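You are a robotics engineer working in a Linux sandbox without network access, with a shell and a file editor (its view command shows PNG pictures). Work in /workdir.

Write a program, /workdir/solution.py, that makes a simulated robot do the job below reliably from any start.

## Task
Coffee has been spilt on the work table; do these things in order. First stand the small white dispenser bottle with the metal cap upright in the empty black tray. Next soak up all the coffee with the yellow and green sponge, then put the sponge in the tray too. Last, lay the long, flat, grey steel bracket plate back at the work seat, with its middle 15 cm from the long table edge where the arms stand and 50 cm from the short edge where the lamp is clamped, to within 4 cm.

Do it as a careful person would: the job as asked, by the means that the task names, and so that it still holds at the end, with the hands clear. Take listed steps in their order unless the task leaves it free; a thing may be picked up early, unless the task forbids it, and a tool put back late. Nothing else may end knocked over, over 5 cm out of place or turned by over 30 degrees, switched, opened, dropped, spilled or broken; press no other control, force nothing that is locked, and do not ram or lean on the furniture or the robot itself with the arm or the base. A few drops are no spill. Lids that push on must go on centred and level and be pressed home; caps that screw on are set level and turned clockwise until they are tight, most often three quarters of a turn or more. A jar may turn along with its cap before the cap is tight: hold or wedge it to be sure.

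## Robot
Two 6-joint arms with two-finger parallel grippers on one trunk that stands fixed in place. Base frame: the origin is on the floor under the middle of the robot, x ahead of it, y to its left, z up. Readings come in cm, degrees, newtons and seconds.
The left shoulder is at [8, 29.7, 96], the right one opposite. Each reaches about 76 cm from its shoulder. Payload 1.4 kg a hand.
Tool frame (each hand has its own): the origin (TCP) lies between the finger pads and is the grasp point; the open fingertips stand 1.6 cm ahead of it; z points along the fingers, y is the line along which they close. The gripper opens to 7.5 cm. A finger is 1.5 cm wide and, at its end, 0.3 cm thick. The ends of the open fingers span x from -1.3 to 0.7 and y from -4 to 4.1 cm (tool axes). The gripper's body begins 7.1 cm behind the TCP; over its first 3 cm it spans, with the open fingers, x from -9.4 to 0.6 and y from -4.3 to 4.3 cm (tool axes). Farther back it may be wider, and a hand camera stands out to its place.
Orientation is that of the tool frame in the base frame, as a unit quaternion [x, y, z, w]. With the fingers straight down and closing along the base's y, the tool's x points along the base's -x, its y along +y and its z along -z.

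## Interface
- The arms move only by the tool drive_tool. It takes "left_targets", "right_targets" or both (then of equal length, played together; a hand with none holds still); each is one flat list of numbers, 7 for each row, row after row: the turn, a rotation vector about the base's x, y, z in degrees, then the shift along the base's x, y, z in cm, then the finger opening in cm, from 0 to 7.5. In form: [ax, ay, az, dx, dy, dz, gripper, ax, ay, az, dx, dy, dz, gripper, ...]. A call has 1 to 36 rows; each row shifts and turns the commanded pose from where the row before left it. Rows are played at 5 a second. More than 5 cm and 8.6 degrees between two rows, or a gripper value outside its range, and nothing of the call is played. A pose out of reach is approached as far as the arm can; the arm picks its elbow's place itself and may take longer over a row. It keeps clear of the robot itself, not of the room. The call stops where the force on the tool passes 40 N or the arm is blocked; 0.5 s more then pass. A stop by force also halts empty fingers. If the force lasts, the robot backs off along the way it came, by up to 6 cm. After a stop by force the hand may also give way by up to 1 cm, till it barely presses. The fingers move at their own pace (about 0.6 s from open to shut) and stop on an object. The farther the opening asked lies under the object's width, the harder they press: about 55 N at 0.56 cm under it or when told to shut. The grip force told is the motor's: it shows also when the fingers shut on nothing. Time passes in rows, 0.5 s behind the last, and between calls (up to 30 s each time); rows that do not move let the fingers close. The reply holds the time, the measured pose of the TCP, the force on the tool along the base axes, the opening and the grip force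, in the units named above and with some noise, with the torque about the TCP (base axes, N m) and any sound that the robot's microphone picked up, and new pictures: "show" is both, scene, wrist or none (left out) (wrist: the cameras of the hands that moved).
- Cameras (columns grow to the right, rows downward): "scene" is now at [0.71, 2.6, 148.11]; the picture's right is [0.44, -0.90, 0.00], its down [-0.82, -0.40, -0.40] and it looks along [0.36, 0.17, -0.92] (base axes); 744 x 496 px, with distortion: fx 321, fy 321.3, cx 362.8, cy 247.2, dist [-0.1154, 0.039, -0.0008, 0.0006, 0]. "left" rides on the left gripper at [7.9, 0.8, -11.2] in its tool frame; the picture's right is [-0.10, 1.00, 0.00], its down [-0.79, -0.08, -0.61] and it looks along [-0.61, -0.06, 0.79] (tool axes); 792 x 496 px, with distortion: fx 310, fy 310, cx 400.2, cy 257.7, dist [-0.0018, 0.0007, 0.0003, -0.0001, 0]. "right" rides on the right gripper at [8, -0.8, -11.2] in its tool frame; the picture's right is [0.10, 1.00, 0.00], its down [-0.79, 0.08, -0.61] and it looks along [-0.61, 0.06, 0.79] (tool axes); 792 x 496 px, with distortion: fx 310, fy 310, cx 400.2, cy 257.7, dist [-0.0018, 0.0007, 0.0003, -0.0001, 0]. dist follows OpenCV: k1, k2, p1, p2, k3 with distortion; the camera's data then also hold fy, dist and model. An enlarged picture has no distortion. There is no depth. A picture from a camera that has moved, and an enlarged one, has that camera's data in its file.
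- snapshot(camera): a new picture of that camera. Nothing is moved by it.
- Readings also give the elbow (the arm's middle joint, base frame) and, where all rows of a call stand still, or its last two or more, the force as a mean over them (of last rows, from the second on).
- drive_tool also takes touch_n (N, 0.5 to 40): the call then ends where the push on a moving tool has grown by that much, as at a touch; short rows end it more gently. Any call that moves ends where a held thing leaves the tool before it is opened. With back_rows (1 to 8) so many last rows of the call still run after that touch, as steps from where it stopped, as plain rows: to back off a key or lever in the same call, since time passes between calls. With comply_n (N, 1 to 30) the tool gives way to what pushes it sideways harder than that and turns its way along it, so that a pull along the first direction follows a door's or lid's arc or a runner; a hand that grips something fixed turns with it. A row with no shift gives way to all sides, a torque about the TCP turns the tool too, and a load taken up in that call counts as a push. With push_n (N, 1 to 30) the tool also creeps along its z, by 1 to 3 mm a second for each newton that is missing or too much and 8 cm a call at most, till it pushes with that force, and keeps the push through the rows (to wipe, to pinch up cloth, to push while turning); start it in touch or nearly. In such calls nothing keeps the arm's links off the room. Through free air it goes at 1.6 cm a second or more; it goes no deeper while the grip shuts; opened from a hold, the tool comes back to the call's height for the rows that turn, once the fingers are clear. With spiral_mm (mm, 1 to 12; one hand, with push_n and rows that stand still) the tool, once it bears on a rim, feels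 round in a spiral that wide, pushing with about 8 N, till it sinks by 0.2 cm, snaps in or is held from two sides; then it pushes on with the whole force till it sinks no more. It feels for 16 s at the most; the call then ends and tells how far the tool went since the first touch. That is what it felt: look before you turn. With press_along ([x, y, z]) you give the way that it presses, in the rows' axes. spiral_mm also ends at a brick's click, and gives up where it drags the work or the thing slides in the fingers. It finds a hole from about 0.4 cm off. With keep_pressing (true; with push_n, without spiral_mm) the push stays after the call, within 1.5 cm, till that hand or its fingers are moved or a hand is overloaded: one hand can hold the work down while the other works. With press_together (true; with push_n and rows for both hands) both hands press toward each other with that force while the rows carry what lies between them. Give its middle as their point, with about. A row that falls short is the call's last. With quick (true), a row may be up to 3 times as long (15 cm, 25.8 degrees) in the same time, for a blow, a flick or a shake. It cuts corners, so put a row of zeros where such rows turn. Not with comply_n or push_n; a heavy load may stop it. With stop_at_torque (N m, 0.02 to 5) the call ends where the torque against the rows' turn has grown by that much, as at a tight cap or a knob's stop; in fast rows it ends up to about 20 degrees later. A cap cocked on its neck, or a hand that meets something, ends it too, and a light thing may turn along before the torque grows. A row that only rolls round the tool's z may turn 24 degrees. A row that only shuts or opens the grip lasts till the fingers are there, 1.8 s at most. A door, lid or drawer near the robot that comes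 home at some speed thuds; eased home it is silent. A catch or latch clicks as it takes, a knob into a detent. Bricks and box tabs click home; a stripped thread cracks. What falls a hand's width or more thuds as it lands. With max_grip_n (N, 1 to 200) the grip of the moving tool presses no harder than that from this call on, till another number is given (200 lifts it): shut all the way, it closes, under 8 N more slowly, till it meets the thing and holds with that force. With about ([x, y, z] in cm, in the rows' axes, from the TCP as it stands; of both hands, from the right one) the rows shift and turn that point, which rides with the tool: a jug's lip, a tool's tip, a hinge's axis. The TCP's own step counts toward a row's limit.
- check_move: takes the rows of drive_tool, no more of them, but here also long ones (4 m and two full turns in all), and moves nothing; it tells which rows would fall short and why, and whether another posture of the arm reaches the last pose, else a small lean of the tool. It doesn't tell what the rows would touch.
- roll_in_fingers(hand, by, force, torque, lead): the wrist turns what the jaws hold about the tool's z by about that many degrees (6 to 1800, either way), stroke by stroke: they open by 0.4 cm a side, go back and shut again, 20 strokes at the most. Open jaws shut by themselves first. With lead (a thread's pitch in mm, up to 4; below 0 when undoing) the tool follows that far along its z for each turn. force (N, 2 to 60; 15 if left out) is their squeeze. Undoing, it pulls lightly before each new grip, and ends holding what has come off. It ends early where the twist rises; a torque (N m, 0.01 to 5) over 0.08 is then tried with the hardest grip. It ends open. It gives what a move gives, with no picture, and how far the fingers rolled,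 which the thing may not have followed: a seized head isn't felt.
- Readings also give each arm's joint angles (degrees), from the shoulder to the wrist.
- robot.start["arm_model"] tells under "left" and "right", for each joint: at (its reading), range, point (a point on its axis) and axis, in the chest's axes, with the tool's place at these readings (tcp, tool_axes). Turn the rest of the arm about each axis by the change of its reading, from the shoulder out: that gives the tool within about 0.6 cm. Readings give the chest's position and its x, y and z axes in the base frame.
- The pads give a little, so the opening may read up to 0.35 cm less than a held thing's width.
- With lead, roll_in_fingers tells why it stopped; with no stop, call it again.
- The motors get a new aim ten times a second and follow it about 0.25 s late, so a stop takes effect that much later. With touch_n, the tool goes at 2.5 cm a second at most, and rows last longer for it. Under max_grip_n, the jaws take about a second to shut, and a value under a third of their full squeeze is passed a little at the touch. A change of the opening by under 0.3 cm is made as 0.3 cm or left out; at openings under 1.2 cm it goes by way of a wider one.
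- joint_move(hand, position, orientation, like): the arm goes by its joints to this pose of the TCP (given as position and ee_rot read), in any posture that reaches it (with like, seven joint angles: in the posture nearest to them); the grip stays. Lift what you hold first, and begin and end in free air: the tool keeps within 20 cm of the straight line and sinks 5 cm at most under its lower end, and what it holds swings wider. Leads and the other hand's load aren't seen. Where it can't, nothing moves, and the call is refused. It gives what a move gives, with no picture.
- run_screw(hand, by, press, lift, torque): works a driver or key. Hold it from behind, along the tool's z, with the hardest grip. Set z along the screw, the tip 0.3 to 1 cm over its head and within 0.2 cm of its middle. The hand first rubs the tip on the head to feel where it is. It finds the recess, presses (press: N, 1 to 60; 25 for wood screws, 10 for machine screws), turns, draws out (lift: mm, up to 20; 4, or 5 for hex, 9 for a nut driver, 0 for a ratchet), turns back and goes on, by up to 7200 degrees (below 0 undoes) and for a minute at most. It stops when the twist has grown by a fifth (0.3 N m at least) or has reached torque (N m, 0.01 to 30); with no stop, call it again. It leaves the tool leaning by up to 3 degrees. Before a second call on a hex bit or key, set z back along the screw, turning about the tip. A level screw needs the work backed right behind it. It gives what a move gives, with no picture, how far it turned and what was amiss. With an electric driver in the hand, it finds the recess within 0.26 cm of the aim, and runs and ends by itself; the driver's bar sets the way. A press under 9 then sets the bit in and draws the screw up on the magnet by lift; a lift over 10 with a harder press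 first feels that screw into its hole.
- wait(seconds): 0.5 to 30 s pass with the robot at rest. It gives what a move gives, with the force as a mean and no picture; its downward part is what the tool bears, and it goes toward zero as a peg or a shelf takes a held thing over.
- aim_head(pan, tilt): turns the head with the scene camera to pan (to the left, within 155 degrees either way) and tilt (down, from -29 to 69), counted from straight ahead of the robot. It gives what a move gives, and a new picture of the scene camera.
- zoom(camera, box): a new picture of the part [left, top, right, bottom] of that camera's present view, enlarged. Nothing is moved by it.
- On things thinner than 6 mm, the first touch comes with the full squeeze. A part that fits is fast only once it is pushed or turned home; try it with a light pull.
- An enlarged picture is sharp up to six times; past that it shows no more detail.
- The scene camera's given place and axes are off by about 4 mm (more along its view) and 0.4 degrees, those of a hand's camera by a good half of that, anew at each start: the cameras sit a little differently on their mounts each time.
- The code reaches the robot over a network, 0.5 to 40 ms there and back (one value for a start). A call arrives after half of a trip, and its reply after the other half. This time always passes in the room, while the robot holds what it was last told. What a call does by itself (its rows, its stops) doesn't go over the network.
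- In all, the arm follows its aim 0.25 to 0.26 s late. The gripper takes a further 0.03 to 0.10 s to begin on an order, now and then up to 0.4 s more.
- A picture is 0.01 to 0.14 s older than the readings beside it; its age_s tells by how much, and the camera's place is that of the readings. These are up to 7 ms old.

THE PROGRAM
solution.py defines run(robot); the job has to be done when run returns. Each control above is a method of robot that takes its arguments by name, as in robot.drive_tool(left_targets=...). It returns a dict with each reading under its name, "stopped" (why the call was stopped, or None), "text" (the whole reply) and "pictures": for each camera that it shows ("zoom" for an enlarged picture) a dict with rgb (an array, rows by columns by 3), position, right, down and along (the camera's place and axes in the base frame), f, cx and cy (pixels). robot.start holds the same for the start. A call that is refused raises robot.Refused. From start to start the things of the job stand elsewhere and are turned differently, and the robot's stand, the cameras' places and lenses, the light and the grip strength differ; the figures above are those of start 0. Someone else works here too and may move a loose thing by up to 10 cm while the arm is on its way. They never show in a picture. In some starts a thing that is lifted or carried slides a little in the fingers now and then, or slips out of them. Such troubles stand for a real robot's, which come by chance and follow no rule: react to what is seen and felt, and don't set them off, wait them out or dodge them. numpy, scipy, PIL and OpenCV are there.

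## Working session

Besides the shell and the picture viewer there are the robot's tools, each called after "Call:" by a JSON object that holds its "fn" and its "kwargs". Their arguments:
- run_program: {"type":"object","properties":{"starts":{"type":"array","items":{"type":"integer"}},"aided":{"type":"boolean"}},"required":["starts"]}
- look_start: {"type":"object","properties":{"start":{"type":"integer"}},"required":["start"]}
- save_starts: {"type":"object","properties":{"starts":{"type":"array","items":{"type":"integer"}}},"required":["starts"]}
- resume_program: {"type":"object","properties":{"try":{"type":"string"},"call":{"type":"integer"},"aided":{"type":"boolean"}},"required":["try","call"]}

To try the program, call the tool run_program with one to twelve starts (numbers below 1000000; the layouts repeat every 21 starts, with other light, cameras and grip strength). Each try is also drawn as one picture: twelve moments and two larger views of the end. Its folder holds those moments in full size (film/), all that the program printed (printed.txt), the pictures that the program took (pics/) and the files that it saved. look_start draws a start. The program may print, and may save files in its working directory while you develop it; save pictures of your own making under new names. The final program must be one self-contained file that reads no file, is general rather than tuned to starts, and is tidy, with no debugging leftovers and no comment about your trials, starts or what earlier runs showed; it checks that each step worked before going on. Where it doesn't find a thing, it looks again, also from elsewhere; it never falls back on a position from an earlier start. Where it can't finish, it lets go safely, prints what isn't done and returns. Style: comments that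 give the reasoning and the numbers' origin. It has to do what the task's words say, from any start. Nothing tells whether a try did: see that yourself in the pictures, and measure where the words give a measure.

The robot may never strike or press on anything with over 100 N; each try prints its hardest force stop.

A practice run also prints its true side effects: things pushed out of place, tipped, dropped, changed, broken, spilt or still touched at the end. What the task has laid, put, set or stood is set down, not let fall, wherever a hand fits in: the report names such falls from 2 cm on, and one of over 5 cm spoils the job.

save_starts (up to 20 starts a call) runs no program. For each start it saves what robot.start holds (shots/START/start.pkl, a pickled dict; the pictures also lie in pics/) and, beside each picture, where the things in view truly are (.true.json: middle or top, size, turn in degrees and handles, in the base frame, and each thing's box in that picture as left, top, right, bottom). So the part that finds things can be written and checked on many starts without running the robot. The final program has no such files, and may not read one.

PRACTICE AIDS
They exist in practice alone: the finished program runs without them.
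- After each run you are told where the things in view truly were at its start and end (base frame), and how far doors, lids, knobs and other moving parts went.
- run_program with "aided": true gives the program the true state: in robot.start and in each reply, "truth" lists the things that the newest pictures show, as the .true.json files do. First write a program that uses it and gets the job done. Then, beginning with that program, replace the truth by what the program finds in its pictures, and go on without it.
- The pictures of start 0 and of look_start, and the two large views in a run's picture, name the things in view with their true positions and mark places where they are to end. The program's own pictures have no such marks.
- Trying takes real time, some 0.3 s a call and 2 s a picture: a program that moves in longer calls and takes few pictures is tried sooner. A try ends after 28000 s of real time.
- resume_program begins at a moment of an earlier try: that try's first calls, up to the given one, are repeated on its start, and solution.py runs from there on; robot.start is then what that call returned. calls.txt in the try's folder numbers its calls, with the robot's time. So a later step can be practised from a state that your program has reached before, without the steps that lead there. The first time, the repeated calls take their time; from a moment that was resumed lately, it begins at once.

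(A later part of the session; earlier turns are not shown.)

View /workdir/v/a.png

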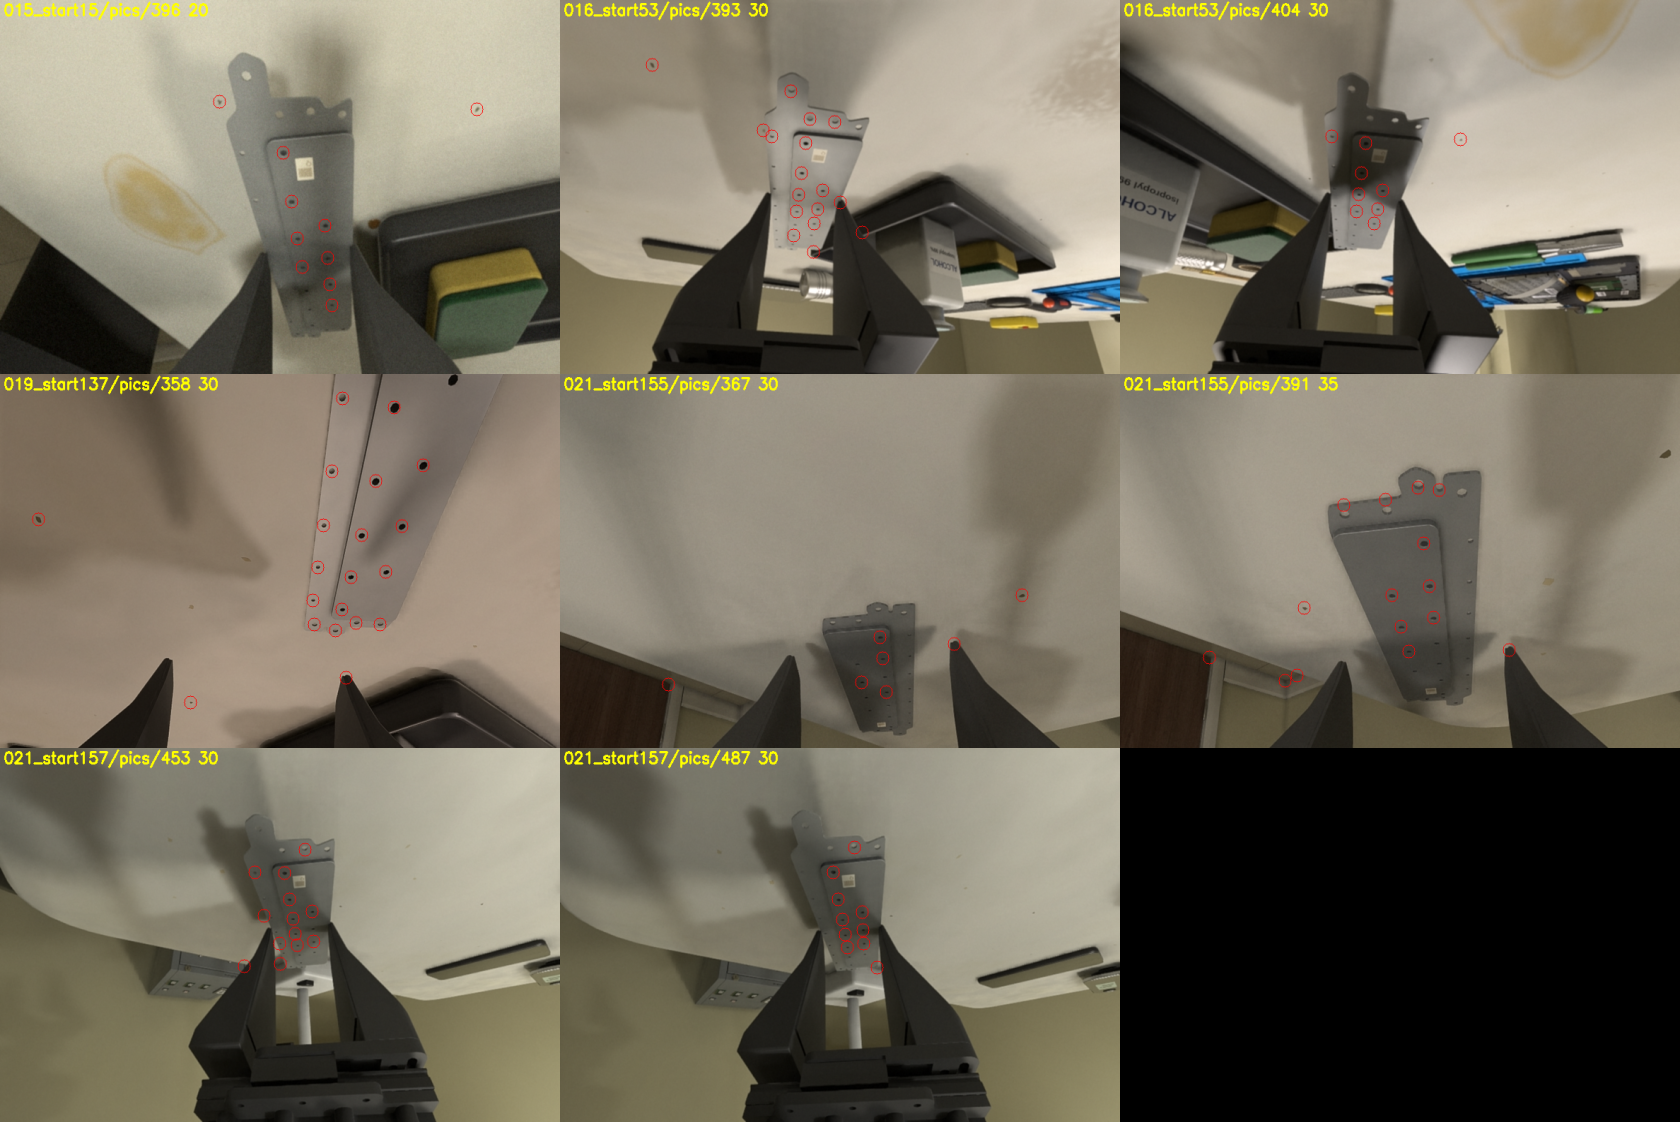

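```bash
cd /workdir && cat build.sh && wc -l src/*.py
```

```text
#!/bin/sh
cd /workdir; cat src/p1_head.py src/p2_vision.py src/p3_arm.py src/p4_plan.py src/p5_task.py > solution.py
[ -n "$1" ] && cat "$@" >> solution.py
python3 -c "import ast;ast.parse(open('solution.py').read())"; wc -l solution.py
  134 src/p1_head.py
  407 src/p2_vision.py
  254 src/p3_arm.py
  229 src/p4_plan.py
  402 src/p5_task.py
 1426 total
```

```bash
cd /workdir && cat src/p1_head.py src/p2_vision.py
```

```text
"""Clear up spilt coffee: bottle into the tray, wipe, sponge into the tray, bracket to the seat.

The scene camera finds the things on the table. The hands are truly several degrees off their
readings, so each hand measures a thing again with its own camera before it grips; that gives the
thing's pose in the frame of the readings, in which the grip is then exact.
Lengths are in cm and angles in degrees. A pose is a 4 x 4 matrix in the base frame.
"""
import collections
import contextlib
import copy
import functools
import itertools
import re

import cv2
import numpy as np
from scipy import ndimage, optimize, signal, spatial
from scipy.spatial.transform import Rotation

TABLE = 75.0                 # height of the table top
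SEAT = (15.0, 50.0)          # the task's distances from the near edge and from the lamp's edge

# Sizes of the things (length, width, height). A thing's frame lies in the middle of its underside.
BOTTLE = (5.6, 5.6, 9.2)
SPONGE = (9.5, 6.5, 3.2)
BRACKET = (15.4, 3.9, 0.3)
TRAY = (24.0, 17.0, 2.2)
TRAY_WALL, TRAY_FLOOR = 0.8, 0.4
LAMP_FOOT = (10.0, 12.0, 3.6)        # with the switch on it; the pole stands in its middle
POLE_RADIUS = 1.1
OPEN, FINGERTIP = 7.5, 1.6           # the widest opening, and how far the tips stand ahead of the TCP
SIZES = {"bottle": BOTTLE, "sponge": SPONGE, "bracket": BRACKET, "tray": TRAY, "lamp": LAMP_FOOT}
LOG = print

# The eleven black holes in the bracket's top, measured in enlarged pictures.
HOLES = np.array([
    [-5.213, -0.324], [-3.301, -0.344], [-1.418, -0.361], [0.444, -0.378], [2.275, -0.395],
    [4.081, -0.411], [5.864, -0.430], [-1.993, 0.803], [-0.037, 0.804], [1.895, 0.808],
    [3.794, 0.809]])
HOLES = np.c_[HOLES, np.full(len(HOLES), BRACKET[2])]


class Upset(Exception):
    """Something did not go as planned; the step is begun again."""


class Blocked(Upset):
    """The robot has stopped because the arm met something."""


class Failed(Exception):
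    """A step cannot be done."""


# ------------------------------------------------------------------------------------ geometry

def shift(x=0.0, y=0.0, z=0.0):
    pose = np.eye(4)
    pose[:3, 3] = x, y, z
    return pose


def turn(x=0.0, y=0.0, z=0.0):
    """The turn by this rotation vector."""
    pose = np.eye(4)
    pose[:3, :3] = Rotation.from_rotvec([x, y, z], degrees=True).as_matrix()
    return pose


def standing(x, y, yaw, z=TABLE):
    return shift(x, y, z) @ turn(z=yaw)


def inverse(pose):
    return np.linalg.inv(pose)


def apply(pose, points):
    return np.asarray(points, float) @ pose[:3, :3].T + pose[:3, 3]


def yaw_of(pose):
    return np.degrees(np.arctan2(pose[1, 0], pose[0, 0]))


def difference(a, b):
    """The step from pose a to pose b as a row gives it: rotation vector, then shift."""
    spin = Rotation.from_matrix(b[:3, :3] @ a[:3, :3].T).as_rotvec(degrees=True)
    return np.r_[spin, b[:3, 3] - a[:3, 3]]


def stepped(pose, step):
    """The pose turned about its own origin and shifted; the reverse of difference()."""
    result = turn(*step[:3]) @ pose
    result[:3, 3] = pose[:3, 3] + step[3:]
    return result


def apart(a, b):
    """The distance of two poses, seen from above."""
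    return np.hypot(*(a[:2, 3] - b[:2, 3]))


def grid(*axes):
    return np.array(list(itertools.product(*axes)), float)


def skin(size):
    """Points all over a box of this size, about 2 cm apart."""
    return grid(*(np.linspace(0, side, int(side / 2) + 2) for side in size)) - [size[0] / 2, size[1] / 2, 0]


def block(length, width, bottom, top, corner, edge=0.0):
    """Points whose convex hull is a block with rounded corners and rounded top and bottom edges."""
    angles = np.radians(np.arange(0, 360, 15) + 7.5)
    around = np.c_[np.cos(angles), np.sin(angles)]
    core = np.sign(around) * [length / 2 - corner, width / 2 - corner]
    rings = []
    for slope in np.radians([0, 45, 90] if edge else [0]):
        ring = core + around * (corner - edge * (1 - np.cos(slope)))
        for z in (bottom + edge * (1 - np.sin(slope)), top - edge * (1 - np.sin(slope))):
            rings.append(np.c_[ring, np.full(len(ring), z)])
    return np.vstack(rings)


def cylinder(radius, bottom, top):
    return block(2 * radius, 2 * radius, bottom, top, radius)


# Shapes as the cameras see them: convex parts, each of which hides the outlines of the later ones.
BOTTLE_SHAPE = [cylinder(2.55, 8.95, 9.2), cylinder(1.8, 7.4, 8.95), block(5.6, 5.6, 0.0, 7.4, 0.7, 0.6)]
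SPONGE_SHAPE = [block(9.5, 6.5, 2.6, 3.2, 0.9, 0.2)]          # the green layer alone
TRAY_SHAPE = [block(24.0, 17.0, 0.0, 2.2, 1.0)]
LAMP_SHAPE = [cylinder(POLE_RADIUS, 3.0, 45.0), block(10.0, 12.0, 0.0, 3.0, 0.6, 0.5)]


# -------------------------------------------------------------------------------------- vision

def project(pic, points):
    """The pixels at which a picture shows these points."""
    rays = np.asarray(points, float) - pic["position"]
    depth = np.maximum(rays @ pic["along"], 0.1)
    x, y = rays @ pic["right"] / depth, rays @ pic["down"] / depth
    k1, k2, p1, p2, k3 = pic.get("dist", np.zeros(5))
    r2 = np.minimum(x * x + y * y, 4.0)          # the lens formula holds only near the picture
    gain = 1 + r2 * (k1 + r2 * (k2 + r2 * k3))
    u = x * gain + 2 * p1 * x * y + p2 * (r2 + 2 * x * x)
    v = y * gain + 2 * p2 * x * y + p1 * (r2 + 2 * y * y)
    return np.stack([pic["cx"] + pic["f"] * u, pic["cy"] + pic.get("fy", pic["f"]) * v], -1)


def logs(rgb, blur=0.0):
    """Log colours, in which light, shade and colour cast are mere offsets (12 tames dark grain)."""
    rgb = rgb.astype(np.float32)
    return np.log((cv2.GaussianBlur(rgb, (0, 0), blur) if blur else rgb) + 12)


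DROP_CELL = 0.15          # drops are searched on a grid this fine


def coffee_brown(colour):
    """Whether a colour, relative to the table's, is that of coffee.

    Coffee is 0.6 to 1.1 more red than blue, the table's old stain 0.35 at most. Yellow is nearly
    as green as it is red.
    """
    red, green, blue = np.moveaxis(colour, -1, 0)
    return (red - blue > 0.45) & (red - green > 0.25 * (red - blue)) & (green - blue > 0.15)


class TopView:
    """The level plane at height z, seen from straight above. Rows go along x, columns along y."""

    def __init__(self, pic, area, cell, z=TABLE):
        self.cell = cell
        self.x, self.y = np.arange(*area[:2], cell), np.arange(*area[2:], cell)
        self.xy = np.stack(np.meshgrid(self.x, self.y, indexing="ij"), -1)
        uv = project(pic, np.dstack([self.xy, np.full(self.xy.shape[:2], z)])).astype(np.float32)
        height, width = pic["rgb"].shape[:2]
        self.seen = ((uv >= 0) & (uv <= [width - 1, height - 1])).all(-1)
        pixels = np.median(np.linalg.norm(np.diff(uv, axis=1), axis=-1))
        colour = cv2.remap(logs(pic["rgb"], max(0.6, 0.4 * pixels)), uv[..., 0], uv[..., 1],
                           cv2.INTER_LINEAR, borderMode=cv2.BORDER_REPLICATE)
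        # The bare table is the brighter half of the view; colours are given relative to it.
        light = colour.mean(-1)
        bare = self.seen & (light >= np.median(light[self.seen] if self.seen.any() else light))
        self.colour = colour - (np.median(colour[bare], axis=0) if bare.any() else 0)
        self.light = self.colour.mean(-1)

    def rectangles(self, value, size, rim, yaws, count, hollow=False):
        """The poses of a rectangle at which its value stands out most from that of its rim."""
        reach = int((np.hypot(*size) / 2 + 1.5 * rim) / self.cell) + 1
        u, v = np.mgrid[-reach:reach + 1, -reach:reach + 1] * self.cell
        value = np.where(self.seen, value, 0).astype(np.float32)
        scores = []
        for yaw in np.radians(yaws):
            along = np.abs(u * np.cos(yaw) + v * np.sin(yaw)) - size[0] / 2
            across = np.abs(v * np.cos(yaw) - u * np.sin(yaw)) - size[1] / 2
            out = np.maximum(along, across)
            inner = (out < 0) & (out > (-rim if hollow else -np.inf))
            outer = (out > 0.3 * rim) & (out < 1.3 * rim)
            # Each half of the rim counts alone, so that a mere edge of something is no match.
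            side = v * np.cos(yaw) - u * np.sin(yaw) > 0
            scores.append(np.minimum(*[
                cv2.filter2D(value, -1, np.float32(inner / inner.sum() - half / half.sum()))
                for half in (outer & side, outer & ~side)]))
        return [standing(*self.xy[at], yaws[np.argmax([score[at] for score in scores])])
                for at in self.peaks(np.max(scores, axis=0), size[0] / 2, count)]

    def circles(self, inner, outer, count):
        """The best places of a round edge between these radii that is at least half there."""
        gx, gy = (cv2.Sobel(self.colour, cv2.CV_32F, *order, scale=1 / 8 / self.cell) for order in ((0, 1), (1, 0)))
        # Squaring makes dark on light and light on dark alike. An edge counts from 10 % a cm on.
        edges = ((gx + 1j * gy) ** 2).sum(-1)
        edges = self.seen * edges / (abs(edges) + 0.1 ** 2)
        reach = int(outer / self.cell)
        u, v = np.mgrid[-reach:reach + 1, -reach:reach + 1] * self.cell
        ring = (np.hypot(u, v) > inner) & (np.hypot(u, v) < outer)
        score = signal.fftconvolve(edges, ring * np.exp(-2j * np.arctan2(v, u)), "same").real / ring.sum()
        return [standing(*self.xy[at], 0) for at in self.peaks(score, outer, count) if score[at] > 0.5]

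    def peaks(self, score, spacing, count):
        for _ in range(count):
            at = np.unravel_index(score.argmax(), score.shape)
            yield at
            score = np.where(np.linalg.norm(self.xy - self.xy[at], axis=-1) < spacing, -np.inf, score)


def straight_edge(view, axis, contrast):
    """Where along this axis the table begins, or None: the first long line at which the light
    rises by about the contrast. Things and arms may hide a third of it."""
    light = np.moveaxis(np.where(view.seen, view.light, np.nan), axis, 0)
    across, along = (view.x, view.y) if axis == 0 else (view.y, view.x)
    gap = int(round(0.6 / view.cell))
    rise = np.zeros_like(light)
    rise[gap:-gap] = np.minimum(np.nan_to_num(light[2 * gap:] - light[:-2 * gap]) / contrast, 1)
    shares = []
    for slope in np.tan(np.radians(np.arange(-3, 3.1, 0.5))):
        rows = np.arange(len(across))[:, None] + slope * (along - along.mean()) / view.cell
        lines = ndimage.map_coordinates(rise, [rows, np.indices(rows.shape)[1]], order=1)
        shares.append(np.sort(lines, axis=1)[:, len(along) // 3:].mean(1))
    share = np.max(shares, axis=0)
    if share.max() < 0.7:
        return None
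    share[across > across[np.argmax(share >= 0.7)] + 2] = 0
    return across[share >= share.max() - 0.1].mean()


UNSEEN = 0.3          # what a hidden point of an outline counts: as much as chance would give it


class Edges:
    """For eight directions, each pixel's distance to the nearest edge that runs that way."""

    def __init__(self, pic, image, least, hidden=None):
        self.pic = pic
        image = np.atleast_3d(image).astype(np.float32)
        gx, gy = (np.atleast_3d(cv2.Sobel(image, cv2.CV_32F, *order, scale=1 / 8))
                  for order in ((1, 0), (0, 1)))
        strongest = (gx * gx + gy * gy).argmax(-1)[..., None]
        gx, gy = (np.take_along_axis(g, strongest, -1)[..., 0] for g in (gx, gy))
        least = max(least, 2.5 * np.median(np.hypot(gx, gy)))          # above the grain
        scaled = [np.int16(np.clip(g * 100 / least, -20000, 20000)) for g in (gx, gy)]
        edge = cv2.Canny(*scaled, 100, 170, L2gradient=True) > 0
        self.open = np.ones(edge.shape, bool) if hidden is None else ~hidden
        self.open[[0, -1]] = self.open[:, [0, -1]] = False
        way = np.arctan2(gx, -gy) * 8 / np.pi
        self.distance = np.array([
            cv2.distanceTransform(np.uint8(~(edge & self.open & (abs((way - k + 4) % 8 - 4) < 0.95))),
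                                  cv2.DIST_L2, 5) for k in range(8)]).clip(0, 50)

    def pixels(self, points):
        uv = np.round(project(self.pic, points)).astype(int)
        return uv[..., 1].clip(0, self.open.shape[0] - 1), uv[..., 0].clip(0, self.open.shape[1] - 1)

    def outline(self, shape, pose):
        """Points of the shape's outline from this camera, and the way it runs at each."""
        points, ways, hulls = [], [], []
        for part in shape:
            uv = project(self.pic, apply(pose, part)).astype(np.float32)
            ring = cv2.convexHull(uv, returnPoints=False)[:, 0]
            ring = np.r_[ring, ring[0]]
            sides = np.diff(uv[ring], axis=0)
            run = np.r_[0, np.cumsum(np.linalg.norm(sides, axis=1))]
            stops = np.linspace(0, run[-1], 120 if part is shape[-1] else 60, endpoint=False)
            samples = np.c_[tuple(np.interp(stops, run, part[ring, k]) for k in range(3))]
            sides = sides[np.searchsorted(run, stops, "right") - 1]
            free = [all(cv2.pointPolygonTest(hull, tuple(p), True) < -2 for hull in hulls)
                    for p in project(self.pic, apply(pose, samples))]
            points.append(samples[free])
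            ways.append(np.round(np.arctan2(sides[free, 1], sides[free, 0]) * 8 / np.pi).astype(int) % 8)
            hulls.append(uv[ring])
        return np.vstack(points), np.concatenate(ways)

    def fit(self, shape, guesses, offsets, spread):
        """The pose near one of the guesses at which the shape's outline lies best on the edges.

        Each guess is tried at all offsets; the best few are refined, within the spread (degrees,
        then cm) that is likely. Returns the pose and the share of the outline that is confirmed.
        """
        pixel = np.linalg.norm(guesses[0][:3, 3] - self.pic["position"]) / self.pic["f"]
        loose, tight = max(0.25 / pixel, 2.0), max(0.08 / pixel, 1.5)
        tried = []
        for guess in guesses:
            points, ways = self.outline(shape, guess)
            rows, cols = self.pixels(apply(guess, points) + offsets[:, None])
            near = np.exp(-0.5 * (self.distance[ways, rows, cols] / loose) ** 2)
            score = np.where(self.open[rows, cols], near, UNSEEN).mean(1)
            tried.append((score.max(), shift(*offsets[score.argmax()]) @ guess))
        tried.sort(key=lambda entry: -entry[0])
        fits = [self.refine(shape, pose, spread, loose, tight) for _, pose in tried[:4]]
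        return max(fits, key=lambda fit: fit[2] * (fit[1] - UNSEEN))[:2]

    def refine(self, shape, start, spread, loose, tight):
        """Returns the pose, the confirmed share of the outline in view, and the share in view."""
        def gaps(step):
            uv = project(self.pic, apply(stepped(start, step * spread), points))
            return ndimage.map_coordinates(self.distance, [ways, uv[:, 1], uv[:, 0]], order=1, cval=50)

        def cost(step, scale):
            return -np.exp(-0.5 * (gaps(step) / scale) ** 2).sum() + 0.5 * step @ step

        step = np.zeros(6)
        for scale in (loose, tight):
            pose = stepped(start, step * spread)
            points, ways = self.outline(shape, pose)
            shown = self.open[self.pixels(apply(pose, points))]
            points, ways = points[shown], ways[shown]
            if shown.mean() < 0.15:
                return start, 0.0, 1.0
            step = optimize.minimize(cost, step, (scale,), "L-BFGS-B",
                                     options={"eps": 0.01, "maxiter": 30}).x
        return stepped(start, step * spread), np.exp(-0.5 * (gaps(step) / tight) ** 2).mean(), shown.mean()


def faint_edges(pic, hidden=None):
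    """Edges down to 0.7 % a pixel, as those of a white thing on the white table are."""
    return Edges(pic, logs(pic["rgb"], 1.6), 0.007, hidden)


def strong_edges(pic, hidden=None):
    """Edges of 3 % a pixel in any colour; the rims of shadows are softer."""
    return Edges(pic, logs(pic["rgb"], 1.2), 0.03, hidden)


def dark_edges(pic, hidden=None):
    """The border of what is far darker than the table."""
    light = logs(pic["rgb"], 0.8).mean(-1)
    dark = light < np.percentile(light, 70) - 0.75
    return Edges(pic, cv2.GaussianBlur(np.float32(dark), (0, 0), 1.5), 0.08, hidden)


def dark_spots(pic, place, radius):
    """Small black spots round a place: their pixels, and where they lie at the bracket's height."""
    size = 0.075 * pic["f"] / np.linalg.norm(place - pic["position"])          # a hole is 0.22 wide
    light = logs(pic["rgb"]).mean(-1)
    fine = cv2.GaussianBlur(light, (0, 0), max(0.7, 0.7 * size))
    width = 2 * int(2.5 * size + 2) + 1
    depth = cv2.morphologyEx(fine, cv2.MORPH_BLACKHAT,
                             cv2.getStructuringElement(cv2.MORPH_ELLIPSE, (width, width)))
    rows, cols = np.nonzero((depth == cv2.dilate(depth, np.ones((width, width)))) & (depth > 0.13))
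    half, spots = width // 2, []
    for row, col in zip(rows, cols):
        patch = depth[max(row - half, 0):row + half + 1, max(col - half, 0):col + half + 1]
        if patch.shape != (width, width):
            continue
        weight = np.maximum(patch - 0.5 * depth[row, col], 0)
        if not (weight[[0, -1]].any() or weight[:, [0, -1]].any()):          # a dot and no line
            down, right = ndimage.center_of_mass(weight)
            spots.append((col + right - half, row + down - half, depth[row, col]))
    uv = np.array(sorted(spots, key=lambda spot: -spot[2])).reshape(-1, 3)[:, :2]
    rays = (pic["along"] + np.outer(uv[:, 0] - pic["cx"], pic["right"]) / pic["f"]
            + np.outer(uv[:, 1] - pic["cy"], pic["down"]) / pic["f"])
    run = (place[2] + BRACKET[2] - pic["position"][2]) / np.minimum(rays[:, 2], -0.01)
    xy = (pic["position"] + rays * run[:, None])[:, :2]
    near = np.linalg.norm(xy - place[:2], axis=1) < radius
    return uv[near][:40], xy[near][:40]


def fit_holes(pic, place, radius, spread):
    """The bracket's pose from its holes in an enlarged picture, or None. Nine must be seen."""
    uv, xy = dark_spots(pic, place, radius)
    spots, holes = xy @ [1, 1j], HOLES[:, :2] @ [1, 1j]
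    # Take each two spots for two holes of the long row and count the other holes that then fit.
    tried = []
    for (a, b), (i, j) in itertools.product(itertools.permutations(spots, 2), ((0, 5), (1, 6), (1, 4))):
        factor = (b - a) / (holes[j] - holes[i])
        if 0.75 < abs(factor) < 1.3:
            gaps = abs((a + factor * (holes - holes[i]))[:, None] - spots)
            tried.append((np.maximum(1 - (gaps.min(1) / 0.5) ** 2, 0).sum(), a - factor * holes[i],
                          factor, gaps))
    if not tried:
        return None
    _, middle, factor, gaps = max(tried, key=lambda entry: entry[0])
    start = standing(middle.real, middle.imag, np.angle(factor, deg=True), place[2])
    pairs = np.nonzero(gaps.min(1) < 0.45)[0]
    seen = uv[gaps.argmin(1)]

    def misses(step):
        pixels = project(pic, apply(stepped(start, step * spread), HOLES[pairs])) - seen[pairs]
        return np.r_[pixels.ravel() / 0.3, step]          # a spot's middle is good to 0.3 pixels

    while len(pairs) >= 9:
        step = optimize.least_squares(misses, np.zeros(6)).x
        errors = 0.3 * np.linalg.norm(misses(step)[:-6].reshape(-1, 2), axis=1)
        if errors.max() < 1.5:
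            return stepped(start, step * spread)
        pairs = np.delete(pairs, errors.argmax())
    return None


def covered(pic, parts):
    """The pixels that these convex clouds of points cover."""
    mask = np.zeros(pic["rgb"].shape[:2], np.uint8)
    for points in parts:
        cv2.fillConvexPoly(mask, cv2.convexHull(np.int32(project(pic, points))), 1)
    return mask > 0


def behind_gripper(pic, tool, opening):
    """The pixels of a hand's picture that its own fingers and their rail hide."""
    finger = np.vstack([grid([-1.3, 0.9], [-0.2, 0.6], [1.8]), grid([-4, 1.2], [-0.3, 2.5], [-5, -7.5])])
    finger[:, 1] += opening / 2
    rail = grid([-4, 1.0], [-5, 5], [-5.3, -9.5])
    return covered(pic, [apply(tool, part) for part in (finger, finger * [1, -1, 1], rail)])


def fingertip_offset(pic, tool, opening):
    """How far along the tool's y the picture shows the fingertips beside their true place, or None."""
    light, offsets, found = logs(pic["rgb"], 1.0).mean(-1), np.arange(-0.8, 0.8, 0.02), []
    for side in (-1, 1):
        uv = project(pic, apply(tool, grid(np.linspace(-0.7, 0.1, 9), side * opening / 2 + offsets, [FINGERTIP])))
        across = ndimage.map_coordinates(light, uv.T[::-1], order=1, mode="nearest").reshape(9, -1).mean(0)
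        fall = -side * ndimage.gaussian_filter1d(across, 2, order=1)
        if fall.max() > 0.05:          # a black finger against the table gives about 0.15
            found.append(offsets[fall.argmax()])
    return np.mean(found) if len(found) == 2 and np.ptp(found) < 0.35 else None


class View:
    """What one camera sees from where it now is; area is the part of the table to search."""

    def __init__(self, robot, camera, pic, area):
        self.robot, self.camera, self.pic, self.area = robot, camera, pic, area

    def spread(self, reach):
        """How far a thing may seem turned and shifted from a guess that is good to reach cm.

        A hand's camera is off by degrees, but nearly alike in pictures taken close together.
        """
        if self.camera == "scene":
            return np.array([0.3, 0.3, 4, 0.5, 0.5, 0.2])
        return np.array([1.2 * reach, 1.2 * reach, 4, 1, 1, 0.3 * reach])

    def enlarged(self, points):
        uv, size = project(self.pic, points).reshape(-1, 2), np.array(self.pic["rgb"].shape[1::-1])
        low = np.clip(uv.min(0), 0, size - 40)
        box = [int(side) for side in (*low, *np.clip(uv.max(0), low + 40, size))]
        return self.robot.zoom(camera=self.camera, box=box)["pictures"]["zoom"]

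    def close_up(self, name, pose, margin, *more):
        box = skin(np.add(SIZES[name], [2 * margin, 2 * margin, 3])) - [0, 0, 1]
        return self.enlarged(np.vstack([apply(pose, box), *more]))

    def overview(self):
        return self.enlarged(grid(self.area[:2], self.area[2:], [TABLE, TABLE + 9]))

    def from_above(self, height=0.0):
        return TopView(self.overview, self.area, 0.25, TABLE + height)

    def confirm(self, name, pic, guess, turns, reach, hidden=None):
        """The thing's pose near the guess, if the picture bears it out; else None."""
        if name == "bracket":
            return fit_holes(pic, guess[:3, 3], 9 + reach, self.spread(reach) * [1, 1, 1, 2, 2, 2])
        shape, edges, least = {"bottle": (BOTTLE_SHAPE, faint_edges, 0.6),
                               "sponge": (SPONGE_SHAPE, strong_edges, 0.65),
                               "tray": (TRAY_SHAPE, dark_edges, 0.45)}[name]
        steps = np.arange(-reach, reach + 0.01, 0.25)
        heights = [0] if self.camera == "scene" else [-0.6, 0, 0.6]
        pose, support = edges(pic, hidden).fit(shape, [guess @ turn(z=by) for by in turns],
                                               grid(steps, steps, heights), self.spread(reach))
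        LOG("  fit", name, self.camera, round(support, 2))
        return pose if support > least else None

    def tray(self):
        """A black rim."""
        top = self.from_above(TRAY[2])
        for guess in top.rectangles(np.clip(-top.light, 0, 1.2), TRAY[:2], 0.8, range(0, 180, 3), 2, True):
            yield self.confirm("tray", self.overview, guess, (-2, 0, 2), 1)

    def sponge(self):
        """A green rectangle."""
        top = self.from_above(SPONGE[2])
        green = np.clip(top.colour[..., 1] - top.colour[..., ::2].max(-1), 0, 0.3)
        for guess in top.rectangles(green, SPONGE[:2], 1, range(0, 180, 10), 2):
            yield self.confirm("sponge", self.close_up("sponge", guess, 4), guess, (-5, 0, 5), 1)

    def bottle(self):
        """A disc at the cap's height, with the body's outline under it. The metal may glare, so no colour is asked."""
        for guess in self.from_above(BOTTLE[2]).circles(2.0, 2.8, 5):
            yield self.confirm("bottle", self.close_up("bottle", guess, 5), guess, range(0, 90, 6), 1.5)

    def bracket(self):
        """A bar a little bluer than the table, with the bracket's pattern of holes."""
        top = self.from_above()
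        pale = ndimage.binary_erosion((np.ptp(top.colour, axis=-1) < 0.25) & (top.light > -0.6), iterations=2)
        blue = np.clip(top.colour[..., 2] - top.colour[..., 0], -0.03, 0.08)
        for guess in top.rectangles(np.where(pale, blue, 0), (13, 3.2), 1, range(0, 180, 6), 6):
            yield self.confirm("bracket", self.close_up("bracket", guess, 4), guess, (), 3)

    def lamp(self):
        """A pole on a foot, somewhere along the right edge; the foot's middle is 3 cm from the edge."""
        guesses = [standing(x, self.area[2] + 3, 0) for x in np.arange(self.area[0] + 10, self.area[1], 4)]
        offsets = grid(np.arange(-2, 2, 0.25), np.arange(-2, 2, 0.25), [0])
        spread = self.spread(2) / [1, 1, 4, 1, 1, 1]          # the foot is square to the edge
        edges = Edges(self.overview, logs(self.overview["rgb"], 1.0), 0.012)
        pose, support = edges.fit(LAMP_SHAPE, guesses, offsets, spread)
        LOG("  fit lamp", round(support, 2))
        yield pose if support > 0.5 else None

    def puddle(self):
        """The points of the largest brown patch and of the drops round it."""
        top = self.from_above()
        brown = top.seen & coffee_brown(top.colour)
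        patches, count = ndimage.label(brown)
        if count:
            largest = patches == 1 + np.bincount(patches.ravel())[1:].argmax()
            if largest.sum() * top.cell ** 2 > 10:          # cm², more than a tool's handle
                spots = top.xy[brown & (ndimage.distance_transform_edt(~largest) * top.cell < 4)]
                yield np.c_[spots, np.full(len(spots), TABLE)]

    def drops(self, spill):
        """The brown points within 2.5 cm of where the spill was."""
        low, high = spill.min(0) - 4, spill.max(0) + 4
        area = (low[0], high[0], low[1], high[1])
        top = TopView(self.enlarged(grid(area[:2], area[2:], [TABLE])), area, DROP_CELL)
        spots = top.xy[top.seen & coffee_brown(top.colour)]
        spots = np.c_[spots, np.full(len(spots), TABLE)]
        LOG("tint", np.percentile(top.colour[..., 0] - top.colour[..., 2], [50, 97, 99.5, 100]).round(2))
        return spots[spatial.KDTree(spill).query(spots)[0] < 2.5]
```

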